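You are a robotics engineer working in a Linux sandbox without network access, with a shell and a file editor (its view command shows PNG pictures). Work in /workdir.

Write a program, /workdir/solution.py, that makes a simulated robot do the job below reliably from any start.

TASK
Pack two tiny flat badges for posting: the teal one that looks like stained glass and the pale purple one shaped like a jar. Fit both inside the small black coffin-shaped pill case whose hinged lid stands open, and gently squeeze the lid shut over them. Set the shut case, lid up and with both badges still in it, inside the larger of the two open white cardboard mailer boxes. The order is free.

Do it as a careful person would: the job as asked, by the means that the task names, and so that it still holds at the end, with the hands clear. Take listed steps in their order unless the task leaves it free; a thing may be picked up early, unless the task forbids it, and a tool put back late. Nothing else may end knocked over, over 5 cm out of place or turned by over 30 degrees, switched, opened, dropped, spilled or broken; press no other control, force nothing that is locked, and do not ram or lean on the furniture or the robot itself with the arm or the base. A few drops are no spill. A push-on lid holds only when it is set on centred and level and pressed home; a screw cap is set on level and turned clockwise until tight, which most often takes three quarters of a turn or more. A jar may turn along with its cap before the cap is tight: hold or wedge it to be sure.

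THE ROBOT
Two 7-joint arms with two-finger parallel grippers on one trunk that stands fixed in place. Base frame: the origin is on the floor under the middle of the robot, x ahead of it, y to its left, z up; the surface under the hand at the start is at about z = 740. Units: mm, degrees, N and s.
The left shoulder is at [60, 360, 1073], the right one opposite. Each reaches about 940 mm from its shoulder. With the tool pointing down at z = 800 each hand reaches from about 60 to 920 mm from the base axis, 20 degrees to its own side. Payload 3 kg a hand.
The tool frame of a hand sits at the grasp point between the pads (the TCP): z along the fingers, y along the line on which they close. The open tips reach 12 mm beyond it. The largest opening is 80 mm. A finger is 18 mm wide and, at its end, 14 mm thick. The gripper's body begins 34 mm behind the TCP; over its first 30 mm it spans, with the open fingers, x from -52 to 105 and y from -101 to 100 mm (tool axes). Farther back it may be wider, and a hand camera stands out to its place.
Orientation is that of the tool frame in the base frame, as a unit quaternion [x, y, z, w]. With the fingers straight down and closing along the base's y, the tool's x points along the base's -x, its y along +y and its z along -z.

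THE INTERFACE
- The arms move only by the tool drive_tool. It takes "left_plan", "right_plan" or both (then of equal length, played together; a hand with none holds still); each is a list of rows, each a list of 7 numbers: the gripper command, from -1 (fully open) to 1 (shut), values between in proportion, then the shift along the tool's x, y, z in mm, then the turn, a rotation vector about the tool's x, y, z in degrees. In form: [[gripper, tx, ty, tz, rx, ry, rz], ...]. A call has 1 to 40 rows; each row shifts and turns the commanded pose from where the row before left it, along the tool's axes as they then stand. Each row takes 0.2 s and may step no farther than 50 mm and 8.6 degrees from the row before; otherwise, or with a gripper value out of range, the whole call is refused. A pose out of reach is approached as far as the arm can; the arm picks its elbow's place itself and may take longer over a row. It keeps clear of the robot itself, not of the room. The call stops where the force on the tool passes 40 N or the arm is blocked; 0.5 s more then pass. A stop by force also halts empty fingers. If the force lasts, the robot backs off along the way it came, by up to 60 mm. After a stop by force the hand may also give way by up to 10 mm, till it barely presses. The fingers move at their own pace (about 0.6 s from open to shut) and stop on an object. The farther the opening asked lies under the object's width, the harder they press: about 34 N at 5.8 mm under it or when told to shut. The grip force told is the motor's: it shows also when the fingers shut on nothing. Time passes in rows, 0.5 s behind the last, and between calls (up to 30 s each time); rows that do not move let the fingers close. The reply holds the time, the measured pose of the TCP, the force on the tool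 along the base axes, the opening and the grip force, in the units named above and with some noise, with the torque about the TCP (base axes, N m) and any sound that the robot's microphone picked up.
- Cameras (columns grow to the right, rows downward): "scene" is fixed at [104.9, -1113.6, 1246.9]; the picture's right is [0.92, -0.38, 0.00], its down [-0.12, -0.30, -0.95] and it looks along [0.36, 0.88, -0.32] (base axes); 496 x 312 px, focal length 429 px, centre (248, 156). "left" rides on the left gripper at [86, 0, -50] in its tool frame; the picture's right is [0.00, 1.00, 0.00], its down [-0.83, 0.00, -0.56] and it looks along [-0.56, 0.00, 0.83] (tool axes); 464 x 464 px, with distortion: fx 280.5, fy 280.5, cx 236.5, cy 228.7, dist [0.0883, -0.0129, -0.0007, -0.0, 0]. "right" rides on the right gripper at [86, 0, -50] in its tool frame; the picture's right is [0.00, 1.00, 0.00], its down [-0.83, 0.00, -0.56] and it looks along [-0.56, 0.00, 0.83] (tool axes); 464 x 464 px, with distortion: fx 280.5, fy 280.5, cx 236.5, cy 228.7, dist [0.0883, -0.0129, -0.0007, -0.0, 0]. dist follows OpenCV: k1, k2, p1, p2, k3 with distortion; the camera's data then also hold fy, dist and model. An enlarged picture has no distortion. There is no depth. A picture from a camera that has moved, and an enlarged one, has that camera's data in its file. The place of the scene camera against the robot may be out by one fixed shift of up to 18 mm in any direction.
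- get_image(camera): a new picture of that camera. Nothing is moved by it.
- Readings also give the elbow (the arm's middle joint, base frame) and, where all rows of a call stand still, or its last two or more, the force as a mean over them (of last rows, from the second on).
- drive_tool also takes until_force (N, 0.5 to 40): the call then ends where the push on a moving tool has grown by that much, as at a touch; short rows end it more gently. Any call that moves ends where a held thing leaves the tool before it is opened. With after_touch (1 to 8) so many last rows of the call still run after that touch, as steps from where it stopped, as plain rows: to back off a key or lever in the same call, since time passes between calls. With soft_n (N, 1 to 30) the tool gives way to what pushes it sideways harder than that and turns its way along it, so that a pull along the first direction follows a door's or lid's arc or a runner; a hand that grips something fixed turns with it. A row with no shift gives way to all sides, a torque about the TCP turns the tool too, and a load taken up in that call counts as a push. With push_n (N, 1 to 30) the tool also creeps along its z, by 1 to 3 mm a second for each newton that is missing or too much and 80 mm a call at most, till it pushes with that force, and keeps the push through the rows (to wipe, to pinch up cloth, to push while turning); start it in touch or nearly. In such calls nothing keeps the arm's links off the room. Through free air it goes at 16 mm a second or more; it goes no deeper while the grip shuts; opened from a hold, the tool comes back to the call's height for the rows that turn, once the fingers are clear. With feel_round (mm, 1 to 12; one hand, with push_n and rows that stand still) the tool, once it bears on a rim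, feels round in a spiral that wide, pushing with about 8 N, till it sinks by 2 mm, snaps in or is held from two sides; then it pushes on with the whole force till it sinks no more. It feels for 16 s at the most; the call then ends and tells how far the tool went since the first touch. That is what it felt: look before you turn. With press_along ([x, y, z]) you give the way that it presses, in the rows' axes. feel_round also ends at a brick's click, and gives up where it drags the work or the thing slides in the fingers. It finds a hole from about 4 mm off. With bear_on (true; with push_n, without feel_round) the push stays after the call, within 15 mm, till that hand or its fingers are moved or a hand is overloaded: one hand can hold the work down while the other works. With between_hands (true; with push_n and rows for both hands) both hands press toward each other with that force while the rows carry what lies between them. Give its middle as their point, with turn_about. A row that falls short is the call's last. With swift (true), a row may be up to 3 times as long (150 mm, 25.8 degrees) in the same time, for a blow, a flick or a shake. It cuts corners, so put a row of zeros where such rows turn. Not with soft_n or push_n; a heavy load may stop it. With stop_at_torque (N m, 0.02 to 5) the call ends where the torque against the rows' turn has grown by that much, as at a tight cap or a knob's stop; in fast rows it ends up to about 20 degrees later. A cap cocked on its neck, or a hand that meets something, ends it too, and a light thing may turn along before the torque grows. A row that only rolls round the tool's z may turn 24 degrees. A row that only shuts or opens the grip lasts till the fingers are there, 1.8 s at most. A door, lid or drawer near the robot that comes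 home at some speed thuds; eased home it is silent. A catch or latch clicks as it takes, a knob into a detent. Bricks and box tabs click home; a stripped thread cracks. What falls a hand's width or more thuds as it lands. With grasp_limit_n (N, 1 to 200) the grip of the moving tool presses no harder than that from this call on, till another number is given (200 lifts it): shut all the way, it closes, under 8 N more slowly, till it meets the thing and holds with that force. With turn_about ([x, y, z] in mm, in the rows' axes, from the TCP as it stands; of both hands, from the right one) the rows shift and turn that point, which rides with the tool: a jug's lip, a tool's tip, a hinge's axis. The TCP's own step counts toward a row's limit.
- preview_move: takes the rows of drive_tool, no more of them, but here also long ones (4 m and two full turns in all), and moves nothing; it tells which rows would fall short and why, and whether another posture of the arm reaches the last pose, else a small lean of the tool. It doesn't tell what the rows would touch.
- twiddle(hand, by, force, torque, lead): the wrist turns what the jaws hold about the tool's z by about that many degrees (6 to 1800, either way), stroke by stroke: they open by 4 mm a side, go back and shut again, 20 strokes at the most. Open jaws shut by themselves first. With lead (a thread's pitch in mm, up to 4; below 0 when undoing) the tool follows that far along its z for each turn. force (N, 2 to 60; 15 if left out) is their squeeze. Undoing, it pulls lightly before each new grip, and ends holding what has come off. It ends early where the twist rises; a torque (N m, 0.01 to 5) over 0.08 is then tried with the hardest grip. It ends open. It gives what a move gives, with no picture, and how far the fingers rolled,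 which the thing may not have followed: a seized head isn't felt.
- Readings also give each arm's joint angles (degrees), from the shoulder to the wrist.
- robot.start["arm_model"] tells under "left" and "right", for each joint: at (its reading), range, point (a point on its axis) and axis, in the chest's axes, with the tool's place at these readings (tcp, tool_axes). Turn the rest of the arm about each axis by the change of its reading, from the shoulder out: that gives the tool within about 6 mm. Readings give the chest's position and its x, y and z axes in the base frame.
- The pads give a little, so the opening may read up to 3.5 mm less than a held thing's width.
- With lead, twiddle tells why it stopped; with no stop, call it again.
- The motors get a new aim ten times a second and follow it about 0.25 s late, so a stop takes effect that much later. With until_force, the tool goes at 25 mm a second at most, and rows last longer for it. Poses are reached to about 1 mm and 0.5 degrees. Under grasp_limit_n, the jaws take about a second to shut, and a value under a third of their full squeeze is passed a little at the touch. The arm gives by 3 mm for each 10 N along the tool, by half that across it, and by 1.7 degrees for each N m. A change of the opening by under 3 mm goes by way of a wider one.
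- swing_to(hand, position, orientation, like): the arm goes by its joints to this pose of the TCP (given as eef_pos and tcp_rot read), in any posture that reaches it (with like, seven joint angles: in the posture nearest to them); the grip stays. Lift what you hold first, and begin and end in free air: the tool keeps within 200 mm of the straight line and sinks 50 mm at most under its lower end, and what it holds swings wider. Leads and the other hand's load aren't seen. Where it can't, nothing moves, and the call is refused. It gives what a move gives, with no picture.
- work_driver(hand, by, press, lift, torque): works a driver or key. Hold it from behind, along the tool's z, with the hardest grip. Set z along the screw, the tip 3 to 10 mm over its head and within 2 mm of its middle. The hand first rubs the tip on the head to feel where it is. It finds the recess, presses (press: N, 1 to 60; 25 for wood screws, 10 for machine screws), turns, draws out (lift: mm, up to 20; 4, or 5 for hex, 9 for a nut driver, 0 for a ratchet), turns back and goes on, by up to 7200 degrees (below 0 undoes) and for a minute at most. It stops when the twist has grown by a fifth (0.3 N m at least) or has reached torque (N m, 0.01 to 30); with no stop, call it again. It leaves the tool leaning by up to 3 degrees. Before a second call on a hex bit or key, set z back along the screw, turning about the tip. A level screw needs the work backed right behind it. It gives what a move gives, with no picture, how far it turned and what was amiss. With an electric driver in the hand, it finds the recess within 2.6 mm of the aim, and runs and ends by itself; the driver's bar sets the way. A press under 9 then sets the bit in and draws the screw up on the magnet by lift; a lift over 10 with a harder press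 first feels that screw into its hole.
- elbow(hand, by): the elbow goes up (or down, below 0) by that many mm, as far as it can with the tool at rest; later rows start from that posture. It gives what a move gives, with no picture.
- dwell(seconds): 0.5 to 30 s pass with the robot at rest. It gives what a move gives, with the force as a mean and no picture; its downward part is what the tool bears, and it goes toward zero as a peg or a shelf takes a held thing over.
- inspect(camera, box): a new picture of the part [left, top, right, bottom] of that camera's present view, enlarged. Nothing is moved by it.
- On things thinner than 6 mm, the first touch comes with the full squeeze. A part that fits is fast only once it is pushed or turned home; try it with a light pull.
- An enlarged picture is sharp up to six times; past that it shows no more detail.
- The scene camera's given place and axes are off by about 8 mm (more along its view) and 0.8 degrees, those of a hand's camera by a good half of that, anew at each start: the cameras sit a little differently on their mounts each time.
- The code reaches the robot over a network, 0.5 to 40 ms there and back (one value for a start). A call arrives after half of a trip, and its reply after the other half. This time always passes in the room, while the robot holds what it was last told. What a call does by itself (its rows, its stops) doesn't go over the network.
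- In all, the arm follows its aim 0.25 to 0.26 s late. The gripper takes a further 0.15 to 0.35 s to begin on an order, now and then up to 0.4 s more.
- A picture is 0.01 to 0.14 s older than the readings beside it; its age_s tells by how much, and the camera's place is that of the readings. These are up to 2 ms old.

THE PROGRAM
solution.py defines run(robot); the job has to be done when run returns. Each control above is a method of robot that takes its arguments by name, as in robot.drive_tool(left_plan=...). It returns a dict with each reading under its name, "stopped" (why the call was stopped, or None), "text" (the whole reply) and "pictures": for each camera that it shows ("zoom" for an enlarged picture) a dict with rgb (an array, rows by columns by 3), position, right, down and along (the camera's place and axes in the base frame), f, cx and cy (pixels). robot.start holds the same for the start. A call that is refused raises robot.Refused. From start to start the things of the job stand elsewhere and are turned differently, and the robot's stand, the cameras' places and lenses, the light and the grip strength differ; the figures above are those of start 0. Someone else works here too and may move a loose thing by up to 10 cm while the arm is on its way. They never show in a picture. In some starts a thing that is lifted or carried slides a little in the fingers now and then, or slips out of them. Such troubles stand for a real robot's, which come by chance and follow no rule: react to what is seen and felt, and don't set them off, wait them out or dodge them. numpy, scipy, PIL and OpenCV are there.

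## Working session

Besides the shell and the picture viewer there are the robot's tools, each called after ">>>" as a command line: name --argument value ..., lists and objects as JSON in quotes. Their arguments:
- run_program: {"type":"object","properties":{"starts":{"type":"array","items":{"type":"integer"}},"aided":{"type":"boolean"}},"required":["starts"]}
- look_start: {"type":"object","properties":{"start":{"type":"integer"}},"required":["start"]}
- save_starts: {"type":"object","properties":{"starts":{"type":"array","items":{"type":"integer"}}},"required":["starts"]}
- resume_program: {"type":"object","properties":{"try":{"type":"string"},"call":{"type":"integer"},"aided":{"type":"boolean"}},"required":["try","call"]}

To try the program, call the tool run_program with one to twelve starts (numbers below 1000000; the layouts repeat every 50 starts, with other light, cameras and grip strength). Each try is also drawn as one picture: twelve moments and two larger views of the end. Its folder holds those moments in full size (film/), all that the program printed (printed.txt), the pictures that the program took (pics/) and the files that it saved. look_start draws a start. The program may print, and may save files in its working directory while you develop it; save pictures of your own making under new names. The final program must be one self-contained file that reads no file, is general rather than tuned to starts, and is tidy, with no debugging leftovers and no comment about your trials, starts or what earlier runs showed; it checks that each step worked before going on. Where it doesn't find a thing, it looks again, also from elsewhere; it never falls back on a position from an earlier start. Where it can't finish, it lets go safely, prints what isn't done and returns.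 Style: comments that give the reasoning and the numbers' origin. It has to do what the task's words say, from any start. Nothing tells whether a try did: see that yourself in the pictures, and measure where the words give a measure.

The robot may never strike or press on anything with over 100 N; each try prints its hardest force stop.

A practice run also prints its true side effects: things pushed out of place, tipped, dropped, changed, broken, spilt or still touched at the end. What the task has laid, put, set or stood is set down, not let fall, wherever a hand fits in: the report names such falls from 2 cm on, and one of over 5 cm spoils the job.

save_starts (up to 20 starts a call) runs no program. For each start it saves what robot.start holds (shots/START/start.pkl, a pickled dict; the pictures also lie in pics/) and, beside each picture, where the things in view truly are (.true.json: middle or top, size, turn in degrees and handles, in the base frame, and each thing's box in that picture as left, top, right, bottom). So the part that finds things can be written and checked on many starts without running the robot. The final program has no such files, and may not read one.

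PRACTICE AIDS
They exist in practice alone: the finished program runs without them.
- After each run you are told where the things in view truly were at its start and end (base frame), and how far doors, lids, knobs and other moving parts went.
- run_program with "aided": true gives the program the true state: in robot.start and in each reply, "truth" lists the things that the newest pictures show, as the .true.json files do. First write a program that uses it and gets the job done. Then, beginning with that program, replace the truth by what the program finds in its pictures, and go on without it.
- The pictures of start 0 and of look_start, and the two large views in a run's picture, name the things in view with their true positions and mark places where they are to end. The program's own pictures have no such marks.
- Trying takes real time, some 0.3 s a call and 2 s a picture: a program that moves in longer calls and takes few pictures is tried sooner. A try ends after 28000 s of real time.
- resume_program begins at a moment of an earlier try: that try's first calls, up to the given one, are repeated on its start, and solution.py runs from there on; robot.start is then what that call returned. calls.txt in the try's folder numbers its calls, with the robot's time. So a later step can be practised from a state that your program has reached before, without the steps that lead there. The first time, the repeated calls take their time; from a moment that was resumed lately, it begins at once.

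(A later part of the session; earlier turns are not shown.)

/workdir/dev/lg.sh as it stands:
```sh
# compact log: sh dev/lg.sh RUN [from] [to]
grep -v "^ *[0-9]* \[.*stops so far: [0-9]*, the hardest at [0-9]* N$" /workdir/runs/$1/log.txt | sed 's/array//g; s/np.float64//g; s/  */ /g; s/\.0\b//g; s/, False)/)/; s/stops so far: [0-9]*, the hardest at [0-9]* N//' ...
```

>>> run_program --starts '[150,151,152,154,156,157,158,159,160,161]' --aided true

```text
start 150: the program ran to its end; ended at 290 s after 170 calls; force stops 0; side effects: none; picture: runs/025_start150/film.png
truly, at the start (base frame, mm): stained glass badge middle [462.0, -345.0, 741.0], turned -150.0 degrees; hinged pill case middle [564.0, 122.0, 748.0], turned 1.0 degrees; skull jar badge middle [370.0, -83.0, 741.0], turned -60.0 degrees; pill case lid middle [533.0, 121.0, 772.0], turned to 115.0 degrees (shut 0.0, open 115.0); large white mailer box top [700.0, -161.0, 762.0], turned -132.0 degrees; right dust flap of the large white mailer box middle [637.0, -227.0, 844.0], turned to 125.0 degrees (shut 0.0, open 200.0); sealed tube of pins middle [586.0, 267.0, 756.0], turned -65.0 degrees; plush bat middle [677.0, 236.0, 793.0]; skeleton leg middle [542.0, 336.0, 753.0], turned to 9.3 degrees (shut -45.0, open 45.0); pen button middle [479.0, 247.0, 746.0], slid to -0.0 (shut 0.0, open 5.0); skull charm middle [471.0, 285.0, 743.0], turned -90.0 degrees; skeleton leg middle [538.0, 361.0, 754.0], turned to -15.0 degrees (shut -45.0, open 45.0); zombie charm middle [487.0, 314.0, 741.0], turned -90.0 degrees; skeleton arm middle [600.0, 325.0, 753.0], turned to 0.8 degrees (shut -45.0, open 45.0); jointed skeleton toy middle [601.0, 375.0, 774.0], turned -90.0 degrees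; string doll middle [608.0, 235.0, 752.0], turned -90.0 degrees
truly, at the end (base frame, mm): hinged pill case middle [702.0, -166.0, 770.0], turned -25.0 degrees; pill case lid middle [702.0, -165.0, 781.0], turned to -0.0 degrees (shut 0.0, open 115.0); coffin box lid middle [409.0, 398.0, 782.0], turned -90.0 degrees; coffin box middle [409.0, 398.0, 759.0], turned -90.0 degrees; cat keychain middle [401.0, -548.0, 742.0], turned -90.0 degrees; key ring middle [454.0, -556.0, 742.0], turned to 0.0 degrees (shut -80.0, open 80.0); postage stamp badge middle [500.0, -450.0, 741.0], turned -90.0 degrees; ghost earrings on card middle [385.0, 343.0, 747.0], turned -90.0 degrees; power key of the postal scale middle [614.0, -495.0, 759.0], slid to -0.0 (shut 0.0, open 2.0); sticky note pack middle [410.0, 296.0, 744.0], turned -90.0 degrees; zombie charm middle [487.0, 314.0, 741.0], turned -90.0 degrees; small coffin box lid middle [635.0, -389.0, 772.0], turned -90.0 degrees; skull charm middle [471.0, 285.0, 743.0], turned -90.0 degrees; postal scale tare button middle [614.0, -605.0, 759.0], slid to -0.0 (shut 0.0, open 2.0); small coffin box middle [635.0, -389.0, 755.0], turned -90.0 degrees; spider pen middle [406.0, 252.0, 747.0], turned -95.0 degrees
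truly, parts that move: pill case lid turns from 0 (shut) to 115 (open) degrees: 115 at the start, 0 to 115 on the way, -0 at the end; right dust flap of the large white mailer box turns from 0 (shut) to 200 (open) degrees: 125 at the start, 125 to 125 on the way, 125 at the end; skeleton leg turns from -45 (shut) to 45 (open) degrees: 9.3 at the start, 9.3 to 9.3 on the way, 9.3 at the end; pen button slides from 0 (shut) to 5 (open) mm: -0 at the start, -0 to -0 on the way, -0 at the end; skeleton leg turns from -45 (shut) to 45 (open) degrees: -15 at the start, -15 to -15 on the way, -15 at the end; skeleton arm turns from -45 (shut) to 45 (open) degrees: 0.8 at the start, 0.8 to 0.8 on the way, 0.8 at the end; key ring turns from -80 (shut) to 80 (open) degrees: 0 at the start, -0.1 to 0 on the way, 0 at the end; skeleton leg turns from -45 (shut) to 45 (open) degrees: -15 at the start, -15 to -15 on the way, -15 at the end
Done.

start 151: the program ran to its end; ended at 226 s after 139 calls; force stops 0; side effects: none; picture: runs/025_start151/film.png
truly, at the start (base frame, mm): stained glass badge middle [395.0, -326.0, 741.0], turned -151.0 degrees; hinged pill case middle [541.0, 58.0, 748.0], turned 5.0 degrees; pill case lid middle [510.0, 55.0, 772.0], turned to 115.0 degrees (shut 0.0, open 115.0); large white mailer box top [700.0, -211.0, 762.0], turned -132.0 degrees; right dust flap of the large white mailer box middle [637.0, -277.0, 844.0], turned to 125.0 degrees (shut 0.0, open 200.0); lid of the large white mailer box middle [622.0, -140.0, 817.0], turned to 192.4 degrees (shut 0.0, open 205.0); tuck of the large white mailer box middle [578.0, -100.0, 806.0], turned to 86.0 degrees (shut 0.0, open 90.0); left dust flap of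 the large white mailer box middle [754.0, -149.0, 848.0], turned to 96.0 degrees (shut 0.0, open 200.0); large white mailer box middle [700.0, -211.0, 794.0], turned -132.0 degrees; tuck of the brown mailer box middle [795.0, -384.0, 884.0], turned to 78.0 degrees (shut 0.0, open 90.0); plush bat middle [677.0, 186.0, 793.0]; gridded measuring board middle [664.0, -185.0, 752.0], turned -85.0 degrees; jointed skeleton toy middle [601.0, 325.0, 774.0], turned -90.0 degrees; small coffin box lid middle [635.0, -439.0, 772.0], turned -90.0 degrees; right dust flap of the brown mailer box middle [728.0, -446.0, 810.0], turned to 96.0 degrees (shut 0.0, open 200.0); hooded figurine middle [753.0, 382.0, 814.0], turned -90.0 degrees
truly, at the end (base frame, mm): hinged pill case middle [704.0, -214.0, 770.0], turned -26.0 degrees; pill case lid middle [703.0, -212.0, 781.0], turned to -0.0 degrees (shut 0.0, open 115.0); coffin box lid middle [409.0, 348.0, 782.0], turned -90.0 degrees; printed zip pouch middle [405.0, 506.0, 756.0], its own corners [[348.0, 591.0, 753.0], [320.0, 430.0, 754.0], [498.0, 401.0, 759.0], [507.0, 633.0, 757.0]], 97% lying open; back long flap of the tall grey carton middle [622.0, 736.0, 976.0], turned to 91.0 degrees (shut 0.0, open 200.0); postage stamp badge middle [500.0, -500.0, 741.0], turned -90.0 degrees; coffin box middle [409.0, 348.0, 759.0], turned -90.0 degrees; cat keychain middle [401.0, -598.0, 742.0], turned -90.0 degrees; skeleton sock middle [417.0, 619.0, 747.0], its own corners [[349.0, 647.0, 741.0], [294.0, 517.0, 738.0], [579.0, 602.0, 747.0], [591.0, 670.0, 742.0]], 100% lying open; key ring middle [454.0, -606.0, 742.0], turned to 0.0 degrees (shut -80.0, open 80.0); skeleton hand on backing card middle [563.0, 515.0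, 743.0], turned -90.0 degrees; potion bottle ornament middle [547.0, 378.0, 748.0], turned -90.0 degrees; small coffin box lid middle [635.0, -439.0, 772.0], turned -90.0 degrees; right dust flap of the large white mailer box middle [637.0, -277.0, 843.0], turned to 125.0 degrees (shut 0.0, open 200.0); power key of the postal scale middle [614.0, -545.0, 759.0], slid to -0.0 (shut 0.0, open 2.0); right end flap of the tall grey carton middle [510.0, 836.0, 971.0], turned to 100.0 degrees (shut 0.0, open 200.0)
truly, parts that move: pill case lid turns from 0 (shut) to 115 (open) degrees: 115 at the start, 0 to 115 on the way, -0 at the end; right dust flap of the large white mailer box turns from 0 (shut) to 200 (open) degrees: 125 at the start, 125 to 125 on the way, 125 at the end; lid of the large white mailer box turns from 0 (shut) to 205 (open) degrees: 192.4 at the start, 192.4 to 192.5 on the way, 192.5 at the end; tuck of the large white mailer box turns from 0 (shut) to 90 (open) degrees: 86 at the start, 86 to 86 on the way, 86 at the end; left dust flap of the large white mailer box turns from 0 (shut) to 200 (open) degrees: 96 at the start, 96 to 96 on the way, 96 at the end; tuck of the brown mailer box turns from 0 (shut) to 90 (open) degrees: 78 at the start, 78 to 78 on the way, 78 at the end; right dust flap of the brown mailer box turns from 0 (shut) to 200 (open) degrees: 96 at the start, 96 to 96 on the way, 96 at the end; skeleton arm turns from -45 (shut) to 45 (open) degrees: 0.8 at the start, 0.8 to 0.8 on the way, 0.8 at the end
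Done.

start 152: the program ran to its end; ended at 219 s after 135 calls; force stops 0; side effects: none; picture: runs/025_start152/film.png
truly, at the start (base frame, mm): stained glass badge middle [413.0, -262.0, 741.0], turned 93.0 degrees; hinged pill case middle [636.0, 87.0, 748.0], turned -180.0 degrees; skull jar badge middle [439.0, -206.0, 741.0], turned -8.0 degrees; pill case lid middle [667.0, 88.0, 772.0], turned to 115.0 degrees (shut 0.0, open 115.0); large white mailer box top [750.0, -210.0, 762.0], turned -132.0 degrees; spider pen middle [456.0, 202.0, 747.0], turned -95.0 degrees; bookmark middle [485.0, 173.0, 745.0], turned -90.0 degrees; pen button middle [529.0, 197.0, 746.0], slid to -0.0 (shut 0.0, open 5.0); coffin box lid middle [459.0, 348.0, 782.0], turned -90.0 degrees; right dust flap of the large white mailer box middle [687.0, -277.0, 844.0], turned to 125.0 degrees (shut 0.0, open 200.0); heart box lid middle [420.0, 31.0, 786.0], turned -90.0 degrees; sticky note pack middle [460.0, 246.0, 744.0], turned -90.0 degrees; skull charm middle [521.0, 235.0, 743.0], turned -90.0 degrees; feather page marker middle [451.0, 187.0, 743.0], turned -90.0 degrees; feather page marker middle [452.0, 184.0, 742.0], turned -90.0 degrees; feather page marker middle [454.0, 179.0, 741.0], turned -90.0 degrees
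truly, at the end (base frame, mm): hinged pill case middle [754.0, -203.0, 770.0], turned 154.0 degrees; pill case lid middle [754.0, -205.0, 781.0], turned to -0.0 degrees (shut 0.0, open 115.0); coffin box lid middle [459.0, 348.0, 782.0], turned -90.0 degrees; printed zip pouch middle [454.0, 506.0, 756.0], its own corners [[398.0, 591.0, 753.0], [370.0, 430.0, 754.0], [548.0, 401.0, 759.0], [557.0, 633.0, 757.0]], 97% lying open; coffin box middle [459.0, 348.0, 759.0], turned -90.0 degrees; cat keychain middle [451.0, -598.0, 742.0], turned -90.0 degrees; postage stamp badge middle [550.0, -500.0, 741.0], turned -90.0 degrees; skeleton sock middle [467.0, 619.0, 747.0], its own corners [[399.0, 648.0, 741.0], [344.0, 517.0, 738.0], [628.0, 602.0, 747.0], [641.0, 670.0, 742.0]], 100% lying open; key ring middle [505.0, -606.0, 742.0], turned to 0.0 degrees (shut -80.0, open 80.0); back long flap of the tall grey carton middle [672.0, 736.0, 976.0], turned to 91.0 degrees (shut 0.0, open 200.0); ghost earrings on card middle [435.0, 293.0, 747.0], turned -90.0 degrees; skeleton hand on backing card middle [613.0, 515.0, 743.0], turned -90.0 degrees; potion bottle ornament middle [597.0, 378.0, 748.0], turned -90.0 degrees; potion bottle ornament middle [602.0, 394.0, 744.0], turned -90.0 degrees; rag doll charm middle [542.0, 303.0, 747.0], turned -90.0 degrees; right end flap of the tall grey carton middle [560.0, 836.0, 971.0], turned to 100.0 degrees (shut 0.0, open 200.0)
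truly, parts that move: pill case lid turns from 0 (shut) to 115 (open) degrees: 115 at the start, 0 to 115 on the way, -0 at the end; pen button slides from 0 (shut) to 5 (open) mm: -0 at the start, -0 to -0 on the way, -0 at the end; right dust flap of the large white mailer box turns from 0 (shut) to 200 (open) degrees: 125 at the start, 125 to 125 on the way, 125 at the end; key ring turns from -80 (shut) to 80 (open) degrees: -0.1 at the start, -0.1 to 0 on the way, 0 at the end; back long flap of the tall grey carton turns from 0 (shut) to 200 (open) degrees: 91 at the start, 91 to 91 on the way, 91 at the end; tuck of the large white mailer box turns from 0 (shut) to 90 (open) degrees: 86 at the start, 86 to 86 on the way, 86 at the end; lid of the large white mailer box turns from 0 (shut) to 205 (open) degrees: 192.4 at the start, 192.4 to 192.6 on the way, 192.6 at the end; key ring turns from -80 (shut) to 80 (open) degrees: -0.1 at the start, -0.1 to -0.1 on the way, -0.1 at the end
Done.

start 154: the program ran to its end; ended at 308 s after 183 calls; force stops 0; side effects: none; picture: runs/025_start154/film.png
truly, at the start (base frame, mm): stained glass badge middle [317.0, -95.0, 741.0], turned 165.0 degrees; hinged pill case middle [511.0, 116.0, 748.0], turned 8.0 degrees; pill case lid middle [481.0, 111.0, 772.0], turned to 115.0 degrees (shut 0.0, open 115.0); large white mailer box top [700.0, -161.0, 762.0], turned -132.0 degrees; right dust flap of the large white mailer box middle [637.0, -227.0, 844.0], turned to 125.0 degrees (shut 0.0, open 200.0); plush bat middle [677.0, 236.0, 793.0]; sealed tube of pins middle [586.0, 267.0, 756.0], turned -65.0 degrees; jointed skeleton toy middle [601.0, 375.0, 774.0], turned -90.0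 degrees; skeleton arm middle [600.0, 325.0, 753.0], turned to 0.8 degrees (shut -45.0, open 45.0); string doll middle [608.0, 235.0, 752.0], turned -90.0 degrees; wrapped planner middle [617.0, 327.0, 746.0], turned -90.0 degrees; rose skull figurine middle [776.0, 347.0, 792.0], turned -90.0 degrees; skeleton leg middle [542.0, 336.0, 753.0], turned to 9.3 degrees (shut -45.0, open 45.0); lid of the large white mailer box middle [622.0, -90.0, 817.0], turned to 192.4 degrees (shut 0.0, open 205.0); skeleton leg middle [538.0, 361.0, 754.0], turned to -15.0 degrees (shut -45.0, open 45.0); skeleton arm middle [597.0, 401.0, 756.0], turned to 0.0 degrees (shut -45.0, open 45.0)
truly, at the end (base frame, mm): hinged pill case middle [707.0, -165.0, 770.0], turned -23.0 degrees; pill case lid middle [707.0, -163.0, 781.0], turned to -0.0 degrees (shut 0.0, open 115.0); coffin box lid middle [409.0, 398.0, 782.0], turned -90.0 degrees; printed zip pouch middle [405.0, 556.0, 756.0], its own corners [[348.0, 641.0, 753.0], [320.0, 480.0, 754.0], [498.0, 451.0, 759.0], [507.0, 683.0, 757.0]], 97% lying open; coffin box middle [409.0, 398.0, 759.0], turned -90.0 degrees; cat keychain middle [401.0, -548.0, 742.0], turned -90.0 degrees; key ring middle [454.0, -556.0, 742.0], turned to 0.0 degrees (shut -80.0, open 80.0); postage stamp badge middle [500.0, -450.0, 741.0], turned -90.0 degrees; potion bottle ornament middle [547.0, 428.0, 748.0], turned -90.0 degrees; ghost earrings on card middle [385.0, 343.0, 747.0], turned -90.0 degrees; rag doll charm middle [492.0, 353.0, 747.0], turned -90.0 degrees; skeleton hand on backing card middle [563.0, 565.0, 743.0], turned -90.0 degrees; power key of the postal scale middle [614.0, -495.0, 759.0], slid to -0.0 (shut 0.0, open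 2.0); jointed skeleton toy middle [601.0, 375.0, 774.0], turned -90.0 degrees; sticky note pack middle [410.0, 296.0, 744.0], turned -90.0 degrees; zombie charm middle [487.0, 314.0, 741.0], turned -90.0 degrees
truly, parts that move: pill case lid turns from 0 (shut) to 115 (open) degrees: 115 at the start, 0 to 115 on the way, -0 at the end; right dust flap of the large white mailer box turns from 0 (shut) to 200 (open) degrees: 125 at the start, 125 to 125 on the way, 125 at the end; skeleton arm turns from -45 (shut) to 45 (open) degrees: 0.8 at the start, 0.8 to 0.8 on the way, 0.8 at the end; skeleton leg turns from -45 (shut) to 45 (open) degrees: 9.3 at the start, 9.3 to 9.3 on the way, 9.3 at the end; lid of the large white mailer box turns from 0 (shut) to 205 (open) degrees: 192.4 at the start, 192.4 to 192.4 on the way, 192.4 at the end; skeleton leg turns from -45 (shut) to 45 (open) degrees: -15 at the start, -15 to -15 on the way, -15 at the end; skeleton arm turns from -45 (shut) to 45 (open) degrees: 0 at the start, 0 to 0 on the way, 0 at the end; skeleton leg turns from -45 (shut) to 45 (open) degrees: -15 at the start, -15 to -15 on the way, -15 at the end
Setback: the teal badge is no longer under the hand.
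Done.

start 156: the program ran to its end; ended at 217 s after 135 calls; force stops 0; side effects: none; picture: runs/025_start156/film.png
truly, at the start (base frame, mm): stained glass badge middle [341.0, 12.0, 741.0], turned -106.0 degrees; hinged pill case middle [554.0, 178.0, 748.0], turned -94.0 degrees; skull jar badge middle [392.0, -49.0, 741.0], turned 22.0 degrees; pill case lid middle [555.0, 209.0, 772.0], turned to 115.0 degrees (shut 0.0, open 115.0); large white mailer box top [700.0, -111.0, 762.0], turned -132.0 degrees; right dust flap of the large white mailer box middle [637.0, -177.0, 844.0], turned to 125.0 degrees (shut 0.0, open 200.0); lid of the large white mailer box middle [622.0, -40.0, 817.0], turned to 192.4 degrees (shut 0.0, open 205.0); left dust flap of the large white mailer box middle [754.0, -49.0, 848.0], turned to 96.0 degrees (shut 0.0, open 200.0); tuck of the large white mailer box middle [578.0, 0.0, 806.0], turned to 86.0 degrees (shut 0.0, open 90.0); tuck of the brown mailer box middle [795.0, -284.0, 884.0], turned to 78.0 degrees (shut 0.0, open 90.0); plush bat middle [677.0, 286.0, 793.0]; large white mailer box middle [700.0, -111.0, 794.0], turned -132.0 degrees; jointed skeleton toy middle [601.0, 425.0, 774.0], turned -90.0 degrees; sealed tube of pins middle [586.0, 317.0, 756.0], turned -65.0 degrees; skeleton arm middle [600.0, 375.0, 753.0], turned to 0.8 degrees (shut -45.0, open 45.0); gridded measuring board middle [664.0, -85.0, 752.0], turned -85.0 degrees
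truly, at the end (base frame, mm): stained glass badge middle [702.0, -113.0, 766.0], turned -39.0 degrees; hinged pill case middle [701.0, -118.0, 770.0], turned -24.0 degrees; skull jar badge middle [703.0, -113.0, 769.0], turned 168.0 degrees; pill case lid middle [700.0, -117.0, 781.0], turned to -0.0 degrees (shut 0.0, open 115.0); coffin box lid middle [409.0, 448.0, 782.0], turned -90.0 degrees; coffin box middle [409.0, 448.0, 759.0], turned -90.0 degrees; cat keychain middle [401.0, -498.0, 742.0], turned -90.0 degrees; key ring middle [454.0, -506.0, 742.0], turned to 0.0 degrees (shut -80.0, open 80.0); ghost earrings on card middle [385.0, 393.0, 747.0], turned -90.0 degrees; printed zip pouch middle [405.0, 606.0, 756.0], its own corners [[348.0, 691.0, 753.0], [320.0, 530.0, 754.0], [498.0, 501.0, 759.0], [507.0, 733.0, 757.0]], 97% lying open; rag doll charm middle [492.0, 403.0, 747.0], turned -90.0 degrees; skeleton leg middle [538.0, 411.0, 754.0], turned to -15.0 degrees (shut -45.0, open 45.0); potion bottle ornament middle [547.0, 478.0, 748.0], turned -90.0 degrees; postage stamp badge middle [500.0, -400.0, 741.0], turned -90.0 degrees; potion bottle ornament middle [553.0, 494.0, 744.0], turned -90.0 degrees; sticky note pack middle [410.0, 346.0, 744.0], turned -90.0 degrees
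truly, parts that move: pill case lid turns from 0 (shut) to 115 (open) degrees: 115 at the start, 0 to 115 on the way, -0 at the end; right dust flap of the large white mailer box turns from 0 (shut) to 200 (open) degrees: 125 at the start, 125 to 125 on the way, 125 at the end; lid of the large white mailer box turns from 0 (shut) to 205 (open) degrees: 192.4 at the start, 192.4 to 192.5 on the way, 192.5 at the end; left dust flap of the large white mailer box turns from 0 (shut) to 200 (open) degrees: 96 at the start, 96 to 96 on the way, 96 at the end; tuck of the large white mailer box turns from 0 (shut) to 90 (open) degrees: 86 at the start, 86 to 86 on the way, 86 at the end; tuck of the brown mailer box turns from 0 (shut) to 90 (open) degrees: 78 at the start, 78 to 78 on the way, 78 at the end; skeleton arm turns from -45 (shut) to 45 (open) degrees: 0.8 at the start, 0.8 to 0.8 on the way, 0.8 at the end; skeleton arm turns from -45 (shut) to 45 (open) degrees: 0.8 at the start, 0.8 to 0.8 on the way, 0.8 at the end
Done.

start 157: the program ran to its end; ended at 348 s after 216 calls; force stops 0; side effects: none; picture: runs/025_start157/film.png
truly, at the start (base frame, mm): stained glass badge middle [416.0, -423.0, 741.0], turned -27.0 degrees; hinged pill case middle [718.0, 64.0, 748.0], turned 69.0 degrees; skull jar badge middle [635.0, 52.0, 741.0], turned -173.0 degrees; pill case lid middle [708.0, 35.0, 772.0], turned to 115.0 degrees (shut 0.0, open 115.0); heart box lid middle [470.0, 31.0, 786.0], turned -90.0 degrees; spider pen middle [506.0, 202.0, 747.0], turned -95.0 degrees; feather page marker middle [501.0, 187.0, 743.0], turned -90.0 degrees; feather page marker middle [502.0, 184.0, 742.0], turned -90.0 degrees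; feather page marker middle [504.0, 179.0, 741.0], turned -90.0 degrees; key ring middle [498.0, 140.0, 742.0], turned to -0.1 degrees (shut -80.0, open 80.0); bookmark middle [535.0, 173.0, 745.0], turned -90.0 degrees; web heart keychain middle [442.0, 127.0, 742.0], turned -90.0 degrees; sticky note pack middle [510.0, 246.0, 744.0], turned -90.0 degrees; pen button middle [579.0, 197.0, 746.0], slid to -0.0 (shut 0.0, open 5.0); coffin box lid middle [509.0, 348.0, 782.0], turned -90.0 degrees; skull charm middle [571.0, 234.0, 743.0], turned -90.0 degrees
truly, at the end (base frame, mm): hinged pill case middle [804.0, -201.0, 770.0], turned 154.0 degrees; pill case lid middle [805.0, -203.0, 781.0], turned to -0.0 degrees (shut 0.0, open 115.0); coffin box lid middle [509.0, 348.0, 782.0], turned -90.0 degrees; printed zip pouch middle [505.0, 506.0, 756.0], its own corners [[448.0, 591.0, 753.0], [420.0, 430.0, 754.0], [598.0, 401.0, 759.0], [607.0, 633.0, 757.0]], 97% lying open; coffin box middle [509.0, 348.0, 759.0], turned -90.0 degrees; cat keychain middle [501.0, -598.0, 742.0], turned -90.0 degrees; skeleton sock middle [517.0, 619.0, 747.0], its own corners [[449.0, 647.0, 741.0], [394.0, 517.0, 738.0], [679.0, 602.0, 747.0], [691.0, 670.0, 742.0]], 100% lying open; postage stamp badge middle [600.0, -500.0, 741.0], turned -90.0 degrees; key ring middle [554.0, -606.0, 742.0], turned to 0.0 degrees (shut -80.0, open 80.0); ghost earrings on card middle [485.0, 293.0, 747.0], turned -90.0 degrees; skeleton sock middle [529.0, 677.0, 741.0], its own corners [[437.0, 717.0, 742.0], [382.0, 600.0, 708.0], [696.0, 630.0, 746.0], [708.0, 719.0, 743.0]], 100% lying open; potion bottle ornament middle [647.0, 378.0, 748.0], turned -90.0 degrees; skeleton hand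 on backing card middle [663.0, 514.0, 743.0], turned -90.0 degrees; rag doll charm middle [592.0, 303.0, 747.0], turned -90.0 degrees; sticky note pack middle [510.0, 246.0, 744.0], turned -90.0 degrees; potion bottle ornament middle [685.0, 382.0, 746.0], turned -90.0 degrees
truly, parts that move: pill case lid turns from 0 (shut) to 115 (open) degrees: 115 at the start, 0 to 115 on the way, -0 at the end; key ring turns from -80 (shut) to 80 (open) degrees: -0.1 at the start, -0.1 to 0 on the way, 0 at the end; pen button slides from 0 (shut) to 5 (open) mm: -0 at the start, -0 to -0 on the way, -0 at the end; tuck of the large white mailer box turns from 0 (shut) to 90 (open) degrees: 86 at the start, 86 to 86 on the way, 86 at the end; lid of the large white mailer box turns from 0 (shut) to 205 (open) degrees: 192.4 at the start, 192.4 to 192.4 on the way, 192.4 at the end; left dust flap of the large white mailer box turns from 0 (shut) to 200 (open) degrees: 96 at the start, 96 to 96 on the way, 96 at the end; skeleton leg turns from -45 (shut) to 45 (open) degrees: 9.3 at the start, 9.3 to 9.3 on the way, 9.3 at the end; skeleton arm turns from -45 (shut) to 45 (open) degrees: 0.8 at the start, 0.8 to 0.8 on the way, 0.8 at the end
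Setback: the pill case is not where it was.
Done.

start 158: the program ran to its end; ended at 558 s after 317 calls; force stops 0; side effects: none; picture: runs/025_start158/film.png
truly, at the start (base frame, mm): stained glass badge middle [489.0, -360.0, 741.0], turned 33.0 degrees; hinged pill case middle [653.0, 181.0, 748.0], turned 39.0 degrees; pill case lid middle [629.0, 161.0, 772.0], turned to 115.0 degrees (shut 0.0, open 115.0); large white mailer box top [800.0, -111.0, 762.0], turned -132.0 degrees; pen button middle [579.0, 297.0, 746.0], slid to -0.0 (shut 0.0, open 5.0); bookmark middle [535.0, 273.0, 745.0], turned -90.0 degrees; spider pen middle [506.0, 302.0, 747.0], turned -95.0 degrees; skull charm middle [571.0, 334.0, 743.0], turned -90.0 degrees; right dust flap of the large white mailer box middle [737.0, -177.0, 844.0], turned to 125.0 degrees (shut 0.0, open 200.0); sticky note pack middle [510.0, 346.0, 744.0], turned -90.0 degrees; sealed tube of pins middle [686.0, 317.0, 756.0], turned -65.0 degrees; zombie charm middle [587.0, 364.0, 741.0], turned -90.0 degrees; key ring middle [498.0, 240.0, 742.0], turned to -0.1 degrees (shut -80.0, open 80.0); feather page marker middle [504.0, 279.0, 741.0], turned -90.0 degrees; heart box lid middle [470.0, 131.0, 786.0], turned -90.0 degrees; coffin box lid middle [509.0, 448.0, 782.0], turned -90.0 degrees
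truly, at the end (base frame, mm): hinged pill case middle [808.0, -108.0, 770.0], turned -25.0 degrees; pill case lid middle [808.0, -106.0, 781.0], turned to -0.0 degrees (shut 0.0, open 115.0); coffin box lid middle [509.0, 448.0, 782.0], turned -90.0 degrees; coffin box middle [509.0, 448.0, 759.0], turned -90.0 degrees; cat keychain middle [501.0, -498.0, 742.0], turned -90.0 degrees; ghost earrings on card middle [485.0, 393.0, 747.0], turned -90.0 degrees; printed zip pouch middle [505.0, 606.0, 756.0], its own corners [[448.0, 691.0, 753.0], [420.0, 530.0, 754.0], [598.0, 501.0, 759.0], [607.0, 733.0, 757.0]], 97% lying open; key ring middle [554.0, -506.0, 742.0], turned to 0.0 degrees (shut -80.0, open 80.0); sticky note pack middle [510.0, 346.0, 744.0], turned -90.0 degrees; rag doll charm middle [592.0, 403.0, 747.0], turned -90.0 degrees; spider pen middle [506.0, 302.0, 747.0], turned -95.0 degrees; postage stamp badge middle [600.0, -400.0, 741.0], turned -90.0 degrees; zombie charm middle [587.0, 364.0, 741.0], turned -90.0 degrees; skull charm middle [571.0, 334.0, 743.0], turned -90.0 degrees; bookmark middle [535.0, 273.0, 745.0], turned -90.0 degrees; oval ghost plaque middle [520.0, -700.0, 742.0], turned -90.0 degrees
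truly, parts that move: pill case lid turns from 0 (shut) to 115 (open) degrees: 115 at the start, -0 to 115 on the way, -0 at the end; pen button slides from 0 (shut) to 5 (open) mm: -0 at the start, -0 to -0 on the way, -0 at the end; right dust flap of the large white mailer box turns from 0 (shut) to 200 (open) degrees: 125 at the start, 125 to 125 on the way, 125 at the end; key ring turns from -80 (shut) to 80 (open) degrees: -0.1 at the start, -0.1 to 0 on the way, 0 at the end; skeleton leg turns from -45 (shut) to 45 (open) degrees: 9.3 at the start, 9.3 to 9.3 on the way, 9.3 at the end; tuck of the large white mailer box turns from 0 (shut) to 90 (open) degrees: 86 at the start, 86 to 86 on the way, 86 at the end; lid of the large white mailer box turns from 0 (shut) to 205 (open) degrees: 192.4 at the start, 192.4 to 192.7 on the way, 192.7 at the end; key ring turns from -80 (shut) to 80 (open) degrees: 0 at the start, 0 to 0 on the way, 0 at the end
Setback: the pill case is no longer under the hand.
Setback: the jar badge has slid in the fingers.
Setback: the jar badge has slid in the fingers.
Setback: the jar badge has slid in the fingers.
Setback: the jar badge has slid in the fingers.
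Done.

start 159: the program ran to its end; ended at 394 s after 230 calls; force stops 1, the hardest at 40 N; side effects: none; picture: runs/025_start159/film.png
truly, at the start (base frame, mm): stained glass badge middle [403.0, -189.0, 741.0], turned 176.0 degrees; hinged pill case middle [570.0, 124.0, 748.0], turned -90.0 degrees; skull jar badge middle [516.0, 102.0, 741.0], turned 90.0 degrees; pill case lid middle [570.0, 155.0, 772.0], turned to 115.0 degrees (shut 0.0, open 115.0); large white mailer box top [750.0, -111.0, 762.0], turned -132.0 degrees; right dust flap of the large white mailer box middle [687.0, -177.0, 844.0], turned to 125.0 degrees (shut 0.0, open 200.0); tuck of the brown mailer box middle [845.0, -284.0, 884.0], turned to 78.0 degrees (shut 0.0, open 90.0); lid of the large white mailer box middle [672.0, -40.0, 817.0], turned to 192.4 degrees (shut 0.0, open 205.0); large white mailer box middle [750.0, -111.0, 794.0], turned -132.0 degrees; small coffin box lid middle [685.0, -339.0, 772.0], turned -90.0 degrees; left dust flap of the large white mailer box middle [804.0, -49.0, 848.0], turned to 96.0 degrees (shut 0.0, open 200.0); right dust flap of the brown mailer box middle [778.0, -346.0, 810.0], turned to 96.0 degrees (shut 0.0, open 200.0); tuck of the large white mailer box middle [628.0, 0.0, 806.0], turned to 86.0 degrees (shut 0.0, open 90.0); lid of the brown mailer box middle [845.0, -294.0, 834.0], turned to 104.0 degrees (shut 0.0, open 205.0); small coffin box middle [685.0, -339.0, 755.0], turned -90.0 degrees; gridded measuring board middle [714.0, -85.0, 752.0], turned -85.0 degrees
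truly, at the end (base frame, mm): hinged pill case middle [753.0, -115.0, 770.0], turned -27.0 degrees; pill case lid middle [753.0, -113.0, 781.0], turned to -0.0 degrees (shut 0.0, open 115.0); coffin box lid middle [459.0, 448.0, 782.0], turned -90.0 degrees; coffin box middle [459.0, 448.0, 759.0], turned -90.0 degrees; cat keychain middle [451.0, -498.0, 742.0], turned -90.0 degrees; ghost earrings on card middle [435.0, 393.0, 747.0], turned -90.0 degrees; key ring middle [504.0, -506.0, 742.0], turned to 0.0 degrees (shut -80.0, open 80.0); printed zip pouch middle [455.0, 606.0, 756.0], its own corners [[398.0, 691.0, 753.0], [370.0, 530.0, 754.0], [548.0, 501.0, 759.0], [557.0, 733.0, 757.0]], 97% lying open; rag doll charm middle [542.0, 403.0, 747.0], turned -90.0 degrees; sticky note pack middle [460.0, 346.0, 744.0], turned -90.0 degrees; postage stamp badge middle [550.0, -400.0, 741.0], turned -90.0 degrees; potion bottle ornament middle [597.0, 478.0, 748.0], turned -90.0 degrees; zombie charm middle [537.0, 364.0, 741.0], turned -90.0 degrees; spider pen middle [456.0, 302.0, 747.0], turned -95.0 degrees; feather page marker middle [451.0, 287.0, 743.0], turned -90.0 degrees; feather page marker middle [452.0, 284.0, 742.0], turned -90.0 degrees
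truly, parts that move: pill case lid turns from 0 (shut) to 115 (open) degrees: 115 at the start, -0 to 115 on the way, -0 at the end; right dust flap of the large white mailer box turns from 0 (shut) to 200 (open) degrees: 125 at the start, 125 to 125 on the way, 125 at the end; tuck of the brown mailer box turns from 0 (shut) to 90 (open) degrees: 78 at the start, 78 to 78 on the way, 78 at the end; lid of the large white mailer box turns from 0 (shut) to 205 (open) degrees: 192.4 at the start, 192.4 to 192.5 on the way, 192.5 at the end; left dust flap of the large white mailer box turns from 0 (shut) to 200 (open) degrees: 96 at the start, 96 to 96 on the way, 96 at the end; right dust flap of the brown mailer box turns from 0 (shut) to 200 (open) degrees: 96 at the start, 96 to 96 on the way, 96 at the end; tuck of the large white mailer box turns from 0 (shut) to 90 (open) degrees: 86 at the start, 86 to 86 on the way, 86 at the end; lid of the brown mailer box turns from 0 (shut) to 205 (open) degrees: 104 at the start, 104 to 104 on the way, 104 at the end
Done.

start 160: the program ran to its end; ended at 307 s after 194 calls; force stops 0; side effects: none; picture: runs/025_start160/film.png
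truly, at the start (base frame, mm): stained glass badge middle [436.0, -124.0, 741.0], turned -121.0 degrees; hinged pill case middle [602.0, 43.0, 748.0], turned -132.0 degrees; skull jar badge middle [448.0, -177.0, 741.0], turned -102.0 degrees; pill case lid middle [622.0, 67.0, 772.0], turned to 115.0 degrees (shut 0.0, open 115.0); large white mailer box top [750.0, -211.0, 762.0], turned -132.0 degrees; coffin box lid middle [459.0, 348.0, 782.0], turned -90.0 degrees; skeleton leg middle [592.0, 286.0, 753.0], turned to 9.3 degrees (shut -45.0, open 45.0); skull charm middle [521.0, 234.0, 743.0], turned -90.0 degrees; pen button middle [529.0, 197.0, 746.0], slid to -0.0 (shut 0.0, open 5.0); zombie charm middle [537.0, 264.0, 741.0], turned -90.0 degrees; skeleton leg middle [588.0, 311.0, 754.0], turned to -15.0 degrees (shut -45.0, open 45.0); rag doll charm middle [542.0, 303.0, 747.0], turned -90.0 degrees; sealed tube of pins middle [636.0, 217.0, 756.0], turned -65.0 degrees; sticky note pack middle [460.0, 246.0, 744.0], turned -90.0 degrees; spider pen middle [456.0, 202.0, 747.0], turned -95.0 degrees; bookmark middle [485.0, 173.0, 745.0], turned -90.0 degrees
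truly, at the end (base frame, mm): stained glass badge middle [756.0, -200.0, 766.0], turned 152.0 degrees; hinged pill case middle [752.0, -196.0, 770.0], turned 153.0 degrees; skull jar badge middle [757.0, -197.0, 769.0], turned -16.0 degrees; pill case lid middle [752.0, -197.0, 781.0], turned to -0.0 degrees (shut 0.0, open 115.0); large white mailer box top [750.0, -210.0, 762.0], turned -132.0 degrees; coffin box lid middle [459.0, 348.0, 782.0], turned -90.0 degrees; printed zip pouch middle [455.0, 506.0, 756.0], its own corners [[398.0, 591.0, 753.0], [370.0, 430.0, 754.0], [548.0, 401.0, 759.0], [557.0, 633.0, 757.0]], 97% lying open; coffin box middle [459.0, 348.0, 759.0], turned -90.0 degrees; cat keychain middle [451.0, -598.0, 742.0], turned -90.0 degrees; postage stamp badge middle [550.0, -500.0, 741.0], turned -90.0 degrees; key ring middle [504.0, -606.0, 742.0], turned to 0.0 degrees (shut -80.0, open 80.0); ghost earrings on card middle [435.0, 293.0, 747.0], turned -90.0 degrees; skeleton hand on backing card middle [613.0, 514.0, 743.0], turned -90.0 degrees; potion bottle ornament middle [597.0, 378.0, 748.0], turned -90.0 degrees; potion bottle ornament middle [603.0, 394.0, 744.0], turned -90.0 degrees; rag doll charm middle [542.0, 303.0, 747.0], turned -90.0 degrees
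truly, parts that move: pill case lid turns from 0 (shut) to 115 (open) degrees: 115 at the start, 0 to 115 on the way, -0 at the end; skeleton leg turns from -45 (shut) to 45 (open) degrees: 9.3 at the start, 9.3 to 9.3 on the way, 9.3 at the end; pen button slides from 0 (shut) to 5 (open) mm: -0 at the start, -0 to -0 on the way, -0 at the end; skeleton leg turns from -45 (shut) to 45 (open) degrees: -15 at the start, -15 to -15 on the way, -15 at the end; key ring turns from -80 (shut) to 80 (open) degrees: 0 at the start, -0.1 to 0 on the way, 0 at the end; tuck of the large white mailer box turns from 0 (shut) to 90 (open) degrees: 86 at the start, 86 to 86 on the way, 86 at the end; lid of the large white mailer box turns from 0 (shut) to 205 (open) degrees: 192.4 at the start, 192.4 to 192.9 on the way, 192.9 at the end; skeleton leg turns from -45 (shut) to 45 (open) degrees: 9.3 at the start, 9.3 to 9.3 on the way, 9.3 at the end
Setback: the jar badge is no longer under the hand.
Done.

start 161: the program ran to its end; ended at 261 s after 156 calls; force stops 0; side effects: none; picture: runs/025_start161/film.png
truly, at the start (base frame, mm): hinged pill case middle [610.0, 83.0, 748.0], turned -11.0 degrees; pill case lid middle [579.0, 88.0, 772.0], turned to 115.0 degrees (shut 0.0, open 115.0); large white mailer box top [700.0, -211.0, 762.0], turned -132.0 degrees; right dust flap of the large white mailer box middle [637.0, -277.0, 844.0], turned to 125.0 degrees (shut 0.0, open 200.0); plush bat middle [677.0, 186.0, 793.0]; tuck of the brown mailer box middle [795.0, -384.0, 884.0], turned to 78.0 degrees (shut 0.0, open 90.0); small coffin box lid middle [635.0, -439.0, 772.0], turned -90.0 degrees; rose skull figurine middle [776.0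, 297.0, 792.0], turned -90.0 degrees; right dust flap of the brown mailer box middle [728.0, -446.0, 810.0], turned to 96.0 degrees (shut 0.0, open 200.0); string doll middle [608.0, 185.0, 752.0], turned -90.0 degrees; sealed tube of pins middle [586.0, 217.0, 756.0], turned -65.0 degrees; skeleton arm middle [600.0, 275.0, 753.0], turned to 0.8 degrees (shut -45.0, open 45.0); lid of the brown mailer box middle [795.0, -394.0, 834.0], turned to 104.0 degrees (shut 0.0, open 205.0); jointed skeleton toy middle [601.0, 325.0, 774.0], turned -90.0 degrees; melting skull figurine middle [743.0, 36.0, 800.0], turned -90.0 degrees; wrapped planner middle [617.0, 277.0, 746.0], turned -90.0 degrees
truly, at the end (base frame, mm): hinged pill case middle [703.0, -214.0, 770.0], turned -28.0 degrees; pill case lid middle [702.0, -212.0, 781.0], turned to -0.0 degrees (shut 0.0, open 115.0); coffin box lid middle [409.0, 348.0, 782.0], turned -90.0 degrees; printed zip pouch middle [405.0, 506.0, 756.0], its own corners [[348.0, 591.0, 753.0], [320.0, 430.0, 754.0], [498.0, 401.0, 759.0], [507.0, 633.0, 757.0]], 97% lying open; back long flap of the tall grey carton middle [622.0, 736.0, 976.0], turned to 91.0 degrees (shut 0.0, open 200.0); postage stamp badge middle [500.0, -500.0, 741.0], turned -90.0 degrees; coffin box middle [409.0, 348.0, 759.0], turned -90.0 degrees; cat keychain middle [401.0, -598.0, 742.0], turned -90.0 degrees; key ring middle [454.0, -606.0, 742.0], turned to 0.0 degrees (shut -80.0, open 80.0); skeleton hand on backing card middle [563.0, 515.0, 743.0], turned -90.0 degrees; potion bottle ornament middle [547.0, 378.0, 748.0], turned -90.0 degrees; potion bottle ornament middle [553.0, 394.0, 744.0], turned -90.0 degrees; small coffin box lid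 middle [635.0, -439.0, 772.0], turned -90.0 degrees; potion bottle ornament middle [585.0, 382.0, 746.0], turned -90.0 degrees; right dust flap of the large white mailer box middle [637.0, -277.0, 843.0], turned to 125.0 degrees (shut 0.0, open 200.0); power key of the postal scale middle [614.0, -545.0, 759.0], slid to -0.0 (shut 0.0, open 2.0)
truly, parts that move: pill case lid turns from 0 (shut) to 115 (open) degrees: 115 at the start, 0 to 115 on the way, -0 at the end; right dust flap of the large white mailer box turns from 0 (shut) to 200 (open) degrees: 125 at the start, 125 to 125 on the way, 125 at the end; tuck of the brown mailer box turns from 0 (shut) to 90 (open) degrees: 78 at the start, 78 to 78 on the way, 78 at the end; right dust flap of the brown mailer box turns from 0 (shut) to 200 (open) degrees: 96 at the start, 96 to 96 on the way, 96 at the end; skeleton arm turns from -45 (shut) to 45 (open) degrees: 0.8 at the start, 0.8 to 0.8 on the way, 0.8 at the end; lid of the brown mailer box turns from 0 (shut) to 205 (open) degrees: 104 at the start, 104 to 104 on the way, 104 at the end; skeleton leg turns from -45 (shut) to 45 (open) degrees: 9.3 at the start, 9.3 to 9.3 on the way, 9.3 at the end; back long flap of the tall grey carton turns from 0 (shut) to 200 (open) degrees: 91 at the start, 91 to 91 on the way, 91 at the end
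Setback: the right hand did not get to [575.  89. 837.].
Setback: the right hand did not get to [575.  89. 842.].
Setback: the right hand did not get to [575.  89. 847.].
Done.
```

```bash
cd /workdir; sh dev/lg.sh 025_start158 | grep -v "lies_in\|^ way" | cut -c1-130; echo; sh dev/lg.sh 025_start159 | grep -v "lies_in" | cut -c1-150
```

```text
#0 survey
 [652.3 179.2 740. 32. 115. ] {'teal badge': ([ 489.2, -359.7, 740. , 29.9]), 'jar badge': ([429.3, 33.2, 740. , 85.3])} [ 801.3 -
 drag ('left', 0, 0, 0, 20, (([644.3, 167.2, 740. , 44. , 115. ]), ([636.3, 155.2, 740. , 56. , 115. ])))
#48 slide_case left
 51 sight pill case [652.3 179.4 740. 32.4 115. ] 0.91 ([653, 181, 748], 39, 0, 115)
 !! the pill case is no longer under the hand
#53 look_round pill case
 62 sight pill case [749. 161.4 740. 348.5 115. ] 0.83 ([751, 162, 748], -5, 0, 115)
 drag None
 drag None
 drag ('left', 330, 0, 0, 80, (([709. , 165.4, 740. , 348.5, 115. ]), ([669. , 169.4, 740. , 348.5, 115. ])))
#62 slide_case left
 65 sight pill case [748.7 160.7 740. 348.5 115. ] 0.85 ([751, 162, 748], -5, 0, 115)
 75 sight pill case [678.4 174.4 740. 26. 115. ] 0.94 ([680, 176, 748], 33, 0, 115)
 drag ('left', 180, 0, 0, 20, (([662.4, 158.4, 740. , 20. , 115. ]), ([646.4, 142.4, 740. , 14. , 115. ])))
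#75 slide_case left
 78 sight pill case [679.3 175.9 740. 27.3 115. ] 0.71 ([680, 176, 748], 33, 0, 115)
 88 sight pill case [647.4 144.8 740. 14. 115. ] 0.62 ([648, 146, 748], 20, 0, 115)
#88 pick_badge teal badge right
 93 sight teal badge [ 489.2 -359.9 740. 29.9] ([489, -360, 741], 33, 0)
 97 [489.3, -359.8, 752.4] 38.5 stopped in row 10 (rig..touch
 grip [ 489.3 -359.9 752.5] 18.2
#101 lay_badge right
 104 sight pill case [646.8 144.7 740. 13.4 115. ] 0.56 ([648, 146, 748], 20, 0, 115)
 slid 2
 108 [644.6, 149.3, 755.5] 18.3 stopped in row 23 (rig..touch
 112 sight pill case [647. 146. 740. 14.7 115. ] 0.56 ([648, 146, 748], 20, 0, 115)
#112 pick_badge jar badge left
 117 sight jar badge [427.5 34. 740. 85.3] ([429, 33, 741], 93, 0)
 121 [426.6, 34.4, 752.4] 37.7 stopped in row 11 (lef..touch
 grip [427.2 35.2 752.3] 15.7
#125 lay_badge left
 128 sight pill case [646.9 144.9 740. 14.1 115. ] 0.69 ([648, 146, 748], 20, 0, 115)
 slid None
 !! the jar badge has slid in the fingers
#130 put_down left
 135 [435.5, 18.2, 752.3] 15.7 stopped in row 20 (lef..touch
 139 sight jar badge [434.4 17.7 740. 85.3] ([435, 16, 741], 105, 0)
#139 pick_badge jar badge left
 142 sight jar badge [434.3 17.5 740. 85.3] ([435, 16, 741], 105, 0)
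 146 [434.2, 17.3, 752.2] 37.8 stopped in row 12 (lef..touch
 grip [434.3 17.3 752.3] 15.6
#150 lay_badge left
 153 sight pill case [647.2 145. 740. 13.8 115. ] 0.67 ([648, 146, 748], 20, 0, 115)
 slid None
 !! the jar badge has slid in the fingers
#155 put_down left
 160 [433.8, 16.3, 752.4] 15.6 stopped in row 16 (lef..touch
 164 sight jar badge [432.3 20.4 740. 172.6] ([434, 19, 741], 104, 0)
#164 nudge_badge jar badge
 nudge ('left', 45, 0, 0, ([456.3, 4.4, 740. , 232.6]))
 168 [432.5, 20.3, 754.2] 0 stopped in row 15 (lef..touch
#171 look_round jar badge
 180 sight jar badge [455.6 5.2 740. -35.4] ([456, 5, 741], 158, 0)
#180 nudge_badge jar badge
 nudge ('right', 90, 0, 0, ([463.6, -2.8, 740. , -60.4]))
 186 [455.4, 6.4, 754.3] 0 stopped in row 15 (rig..touch
#189 look_round jar badge
 200 sight jar badge [463.5 -3.8 740. -56.3] ([464, -4, 741], 134, 0)
#200 pick_badge jar badge left
 203 sight jar badge [462.9 -3.4 740. -56.3] ([464, -4, 741], 134, 0)
 207 [462.7, -3.2, 752.4] 40.6 stopped in row 12 (lef..touch
 grip [462.7 -3. 752.4] 16
#211 lay_badge left
 214 sight pill case [647.1 144.4 740. 14. 115. ] 0.91 ([648, 146, 748], 20, 0, 115)
 slid 7.5
 !! the jar badge has slid in the fingers
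#216 put_down left
 221 [463.5, -2.7, 752.4] 16 stopped in row 19 (lef..touch
 225 sight jar badge [459.2 1.4 740. -56.3] ([461, 1, 741], 143, 0)
#225 pick_badge jar badge left
 228 sight jar badge [459.5 1.8 740. -56.3] ([461, 1, 741], 143, 0)
 232 [460.3, 1, 752.4] 37.7 stopped in row 12 (lef..touch
 grip [460.3 1.2 752.4] 16
#236 lay_badge left
 239 sight pill case [647.2 145.3 740. 14.5 115. ] 0.67 ([648, 146, 748], 20, 0, 115)
 slid None
 !! the jar badge has slid in the fingers
#241 put_down left
 246 [459.2, 1.8, 752.2] 15.9 stopped in row 15 (lef..touch
 250 sight jar badge [458.1 2.8 740. -56.3] ([459, 2, 741], 128, 0)
#250 pick_badge jar badge left
 253 sight jar badge [458.2 2.8 740. -56.3] ([459, 2, 741], 128, 0)
 257 [459, 2.8, 752.7] 37.9 stopped in row 12 (lef..touch
 grip [459. 2.8 752.7] 15.8
#261 lay_badge left
 264 sight pill case [647.1 143.9 740. 13.9 115. ] 0.9 ([648, 146, 748], 20, 0, 115)
 slid 3.5
 268 [645.9, 148.2, 758.4] 15.8 stopped in row 18 (lef..touch
 272 sight pill case [647. 144. 740. 13.9 115. ] 0.97 ([648, 146, 748], 20, 0, 115)
#272 squeeze_lid
 275 sight pill case [646.7 144.6 740. 14.6 115. ] 0.79 ([648, 146, 748], 20, 0, 115)
 284 [648.9, 158.6, 767.6] 43.1 heard: click
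 288 sight pill case [645.1 141.6 740. 15.4 0. ] 0.79 ([646, 142, 748], 22, 0, -0)
#288 lift_case
 293 sight pill case [646.3 146. 740. 15.4 0. ] 0.84 ([646, 142, 748], 22, 0, -0)
 grip [642.6 151.8 762.5] 39.9
#300 stow_case right
 304 box (([ 800.5, -110.6, 763.4, 47.8]), (0.9245283018867925))
 slid 3
 306 box (([ 800.9, -110.7, 763.3, 47.8]), (0.9545454545454546))
 slid 3
 309 [814.4, -96.1, 795.6] 39.6 stopped in row 21 (rig..touch
 in box True ([808, -108, 770], -25, 0, -0)

#0 survey
 [570.3 124.7 740. 263. 115. ] {'teal badge': ([ 401.9, -189. , 740. , 2.9]), 'jar badge': ([516.1, 101.5, 740. , 62.5])} [ 750.1 -109.9 761.1 47.8]
 drag None
 drag None
 drag ('left', 30, 0, 0, 80, (([582.3, 136.7, 740. , 263. , 115. ]), ([594.3, 148.7, 740. , 263. , 115. ])))
#48 slide_case left
 51 sight pill case [570.4 124.7 740. 263. 115. ] 0.85 ([570, 124, 748], -90, 0, 115)
 61 sight pill case [587.5 142.5 740. 275.9 115. ] 0.83 ([588, 142, 748], -78, 0, 115)
 drag ('right', 180, 0, 0, 20, (([583.5, 142.5, 740. , 305.9, 115. ]), ([579.5, 142.5, 740. , 335.9, 115. ])))
#61 slide_case right
 66 sight pill case [587.3 142.8 740. 275.8 115. ] 0.94 ([588, 142, 748], -78, 0, 115)
 76 sight pill case [585.4 154.4 740. 335.8 115. ] 0.85 ([587, 154, 748], -18, 0, 115)
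#76 pick_badge teal badge right
 79 sight teal badge [ 401.3 -188.8 740. 2.9] ([403, -189, 741], 176, 0)
 way 0 0 38
 83 [400.5, -188.9, 752.5] 38 stopped in row 11 (right hand): the force on the tool passed its limit at 40 N (the readings are from after the stop); t
 grip [ 400.4 -189. 752.4] 18.5
#87 lay_badge right
 way right 180 0 0 26 32
 90 sight pill case [585.4 154.5 740. 336. 115. ] 0.9 ([587, 154, 748], -18, 0, 115)
 slid -0.5
 94 [587, 159, 756.2] 18.5 stopped in row 25 (rig..touch
 98 sight pill case [585.3 154.2 740. 336. 115. ] 0.91 ([587, 154, 748], -18, 0, 115)
#98 nudge_badge jar badge
 nudge ('right', 135, -15, 9.5, ([516.1, 85.5, 740. , 50.5]))
 102 [517.5, 102.2, 756.3] 0.1 stopped in row 11 (rig..touch
#105 look_round jar badge
 116 sight jar badge [513.2 85.8 740. 49.9] ([516, 86, 741], 79, 0)
#116 nudge_badge jar badge
 nudge ('left', 255, 4, 8, ([537.2, 85.8, 740. , 37.9]))
 120 [515.7, 81.1, 754.7] 0.2 stopped in row 16 (lef..touch
#123 look_round jar badge
 132 sight jar badge [539.3 84.8 740. 55.2] ([540, 85, 741], 68, 0)
#132 nudge_badge jar badge
 nudge ('left', 240, 4, 13, ([547.3, 76.8, 740. , 95.2]))
 136 [544.6, 74.3, 754.3] 0 stopped in row 15 (lef..touch
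#139 look_round jar badge
 148 sight jar badge [547.6 77.9 740. 88.5] ([549, 78, 741], 105, 0)
#148 nudge_badge jar badge
 nudge ('left', 210, 0, 0, ([523.6, 69.9, 740. , 113.5]))
 152 [548.3, 76.9, 754.3] 0 stopped in row 15 (lef..touch
#155 look_round jar badge
 164 sight jar badge [524.9 70.8 740. -66.4] ([525, 71, 741], 127, 0)
#164 pick_badge jar badge left
 167 sight jar badge [524.3 71.9 740. -66.4] ([525, 71, 741], 127, 0)
 way 0 0 38
 171 [523.5, 72.1, 752.5] 38.1 stopped in row 12 (lef..touch
 grip [523.4 72. 752.5] 15.8
#175 lay_badge left
 way left 180 0 0 26 44
 178 sight pill case [585.6 153.8 740. 335.9 115. ] 0.68 ([587, 154, 748], -18, 0, 115)
 slid 0.5
 182 [586.7, 158.1, 758] 15.8 stopped in row 18 (lef..touch
 186 sight pill case [585.9 153.5 740. 336. 115. ] 0.67 ([587, 154, 748], -18, 0, 115)
#186 squeeze_lid
 way left -85 0 25 80 21
 189 sight pill case [584.7 154.2 740. 336. 115. ] 0.85 ([587, 154, 748], -18, 0, 115)
 197 [594.3, 165.5, 769.2] 46.5 heard: click
 201 sight pill case [582.9 153.2 740. 336.4 0. ] 0.68 ([584, 153, 748], -18, 0, -0)
#201 lift_case
 way right 81 0 0 58 24
 206 sight pill case [582.1 153.4 740. 336. 0. ] 0.82 ([584, 153, 748], -18, 0, -0)
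 grip [582.4 158.5 762.4] 39.9
#213 stow_case right
 217 box (([ 749.7, -110.3, 761.2, 47.7]), (0.8701298701298701))
 slid -1
 219 box (([ 749.7, -110.6, 761.5, 47.8]), (0.8450704225352113))
 slid -0.5
 222 [754.5, -106.5, 798.1] 39.9 stopped in row 18 (rig..touch
 in box True ([753, -115, 770], -27, 0, -0)
```

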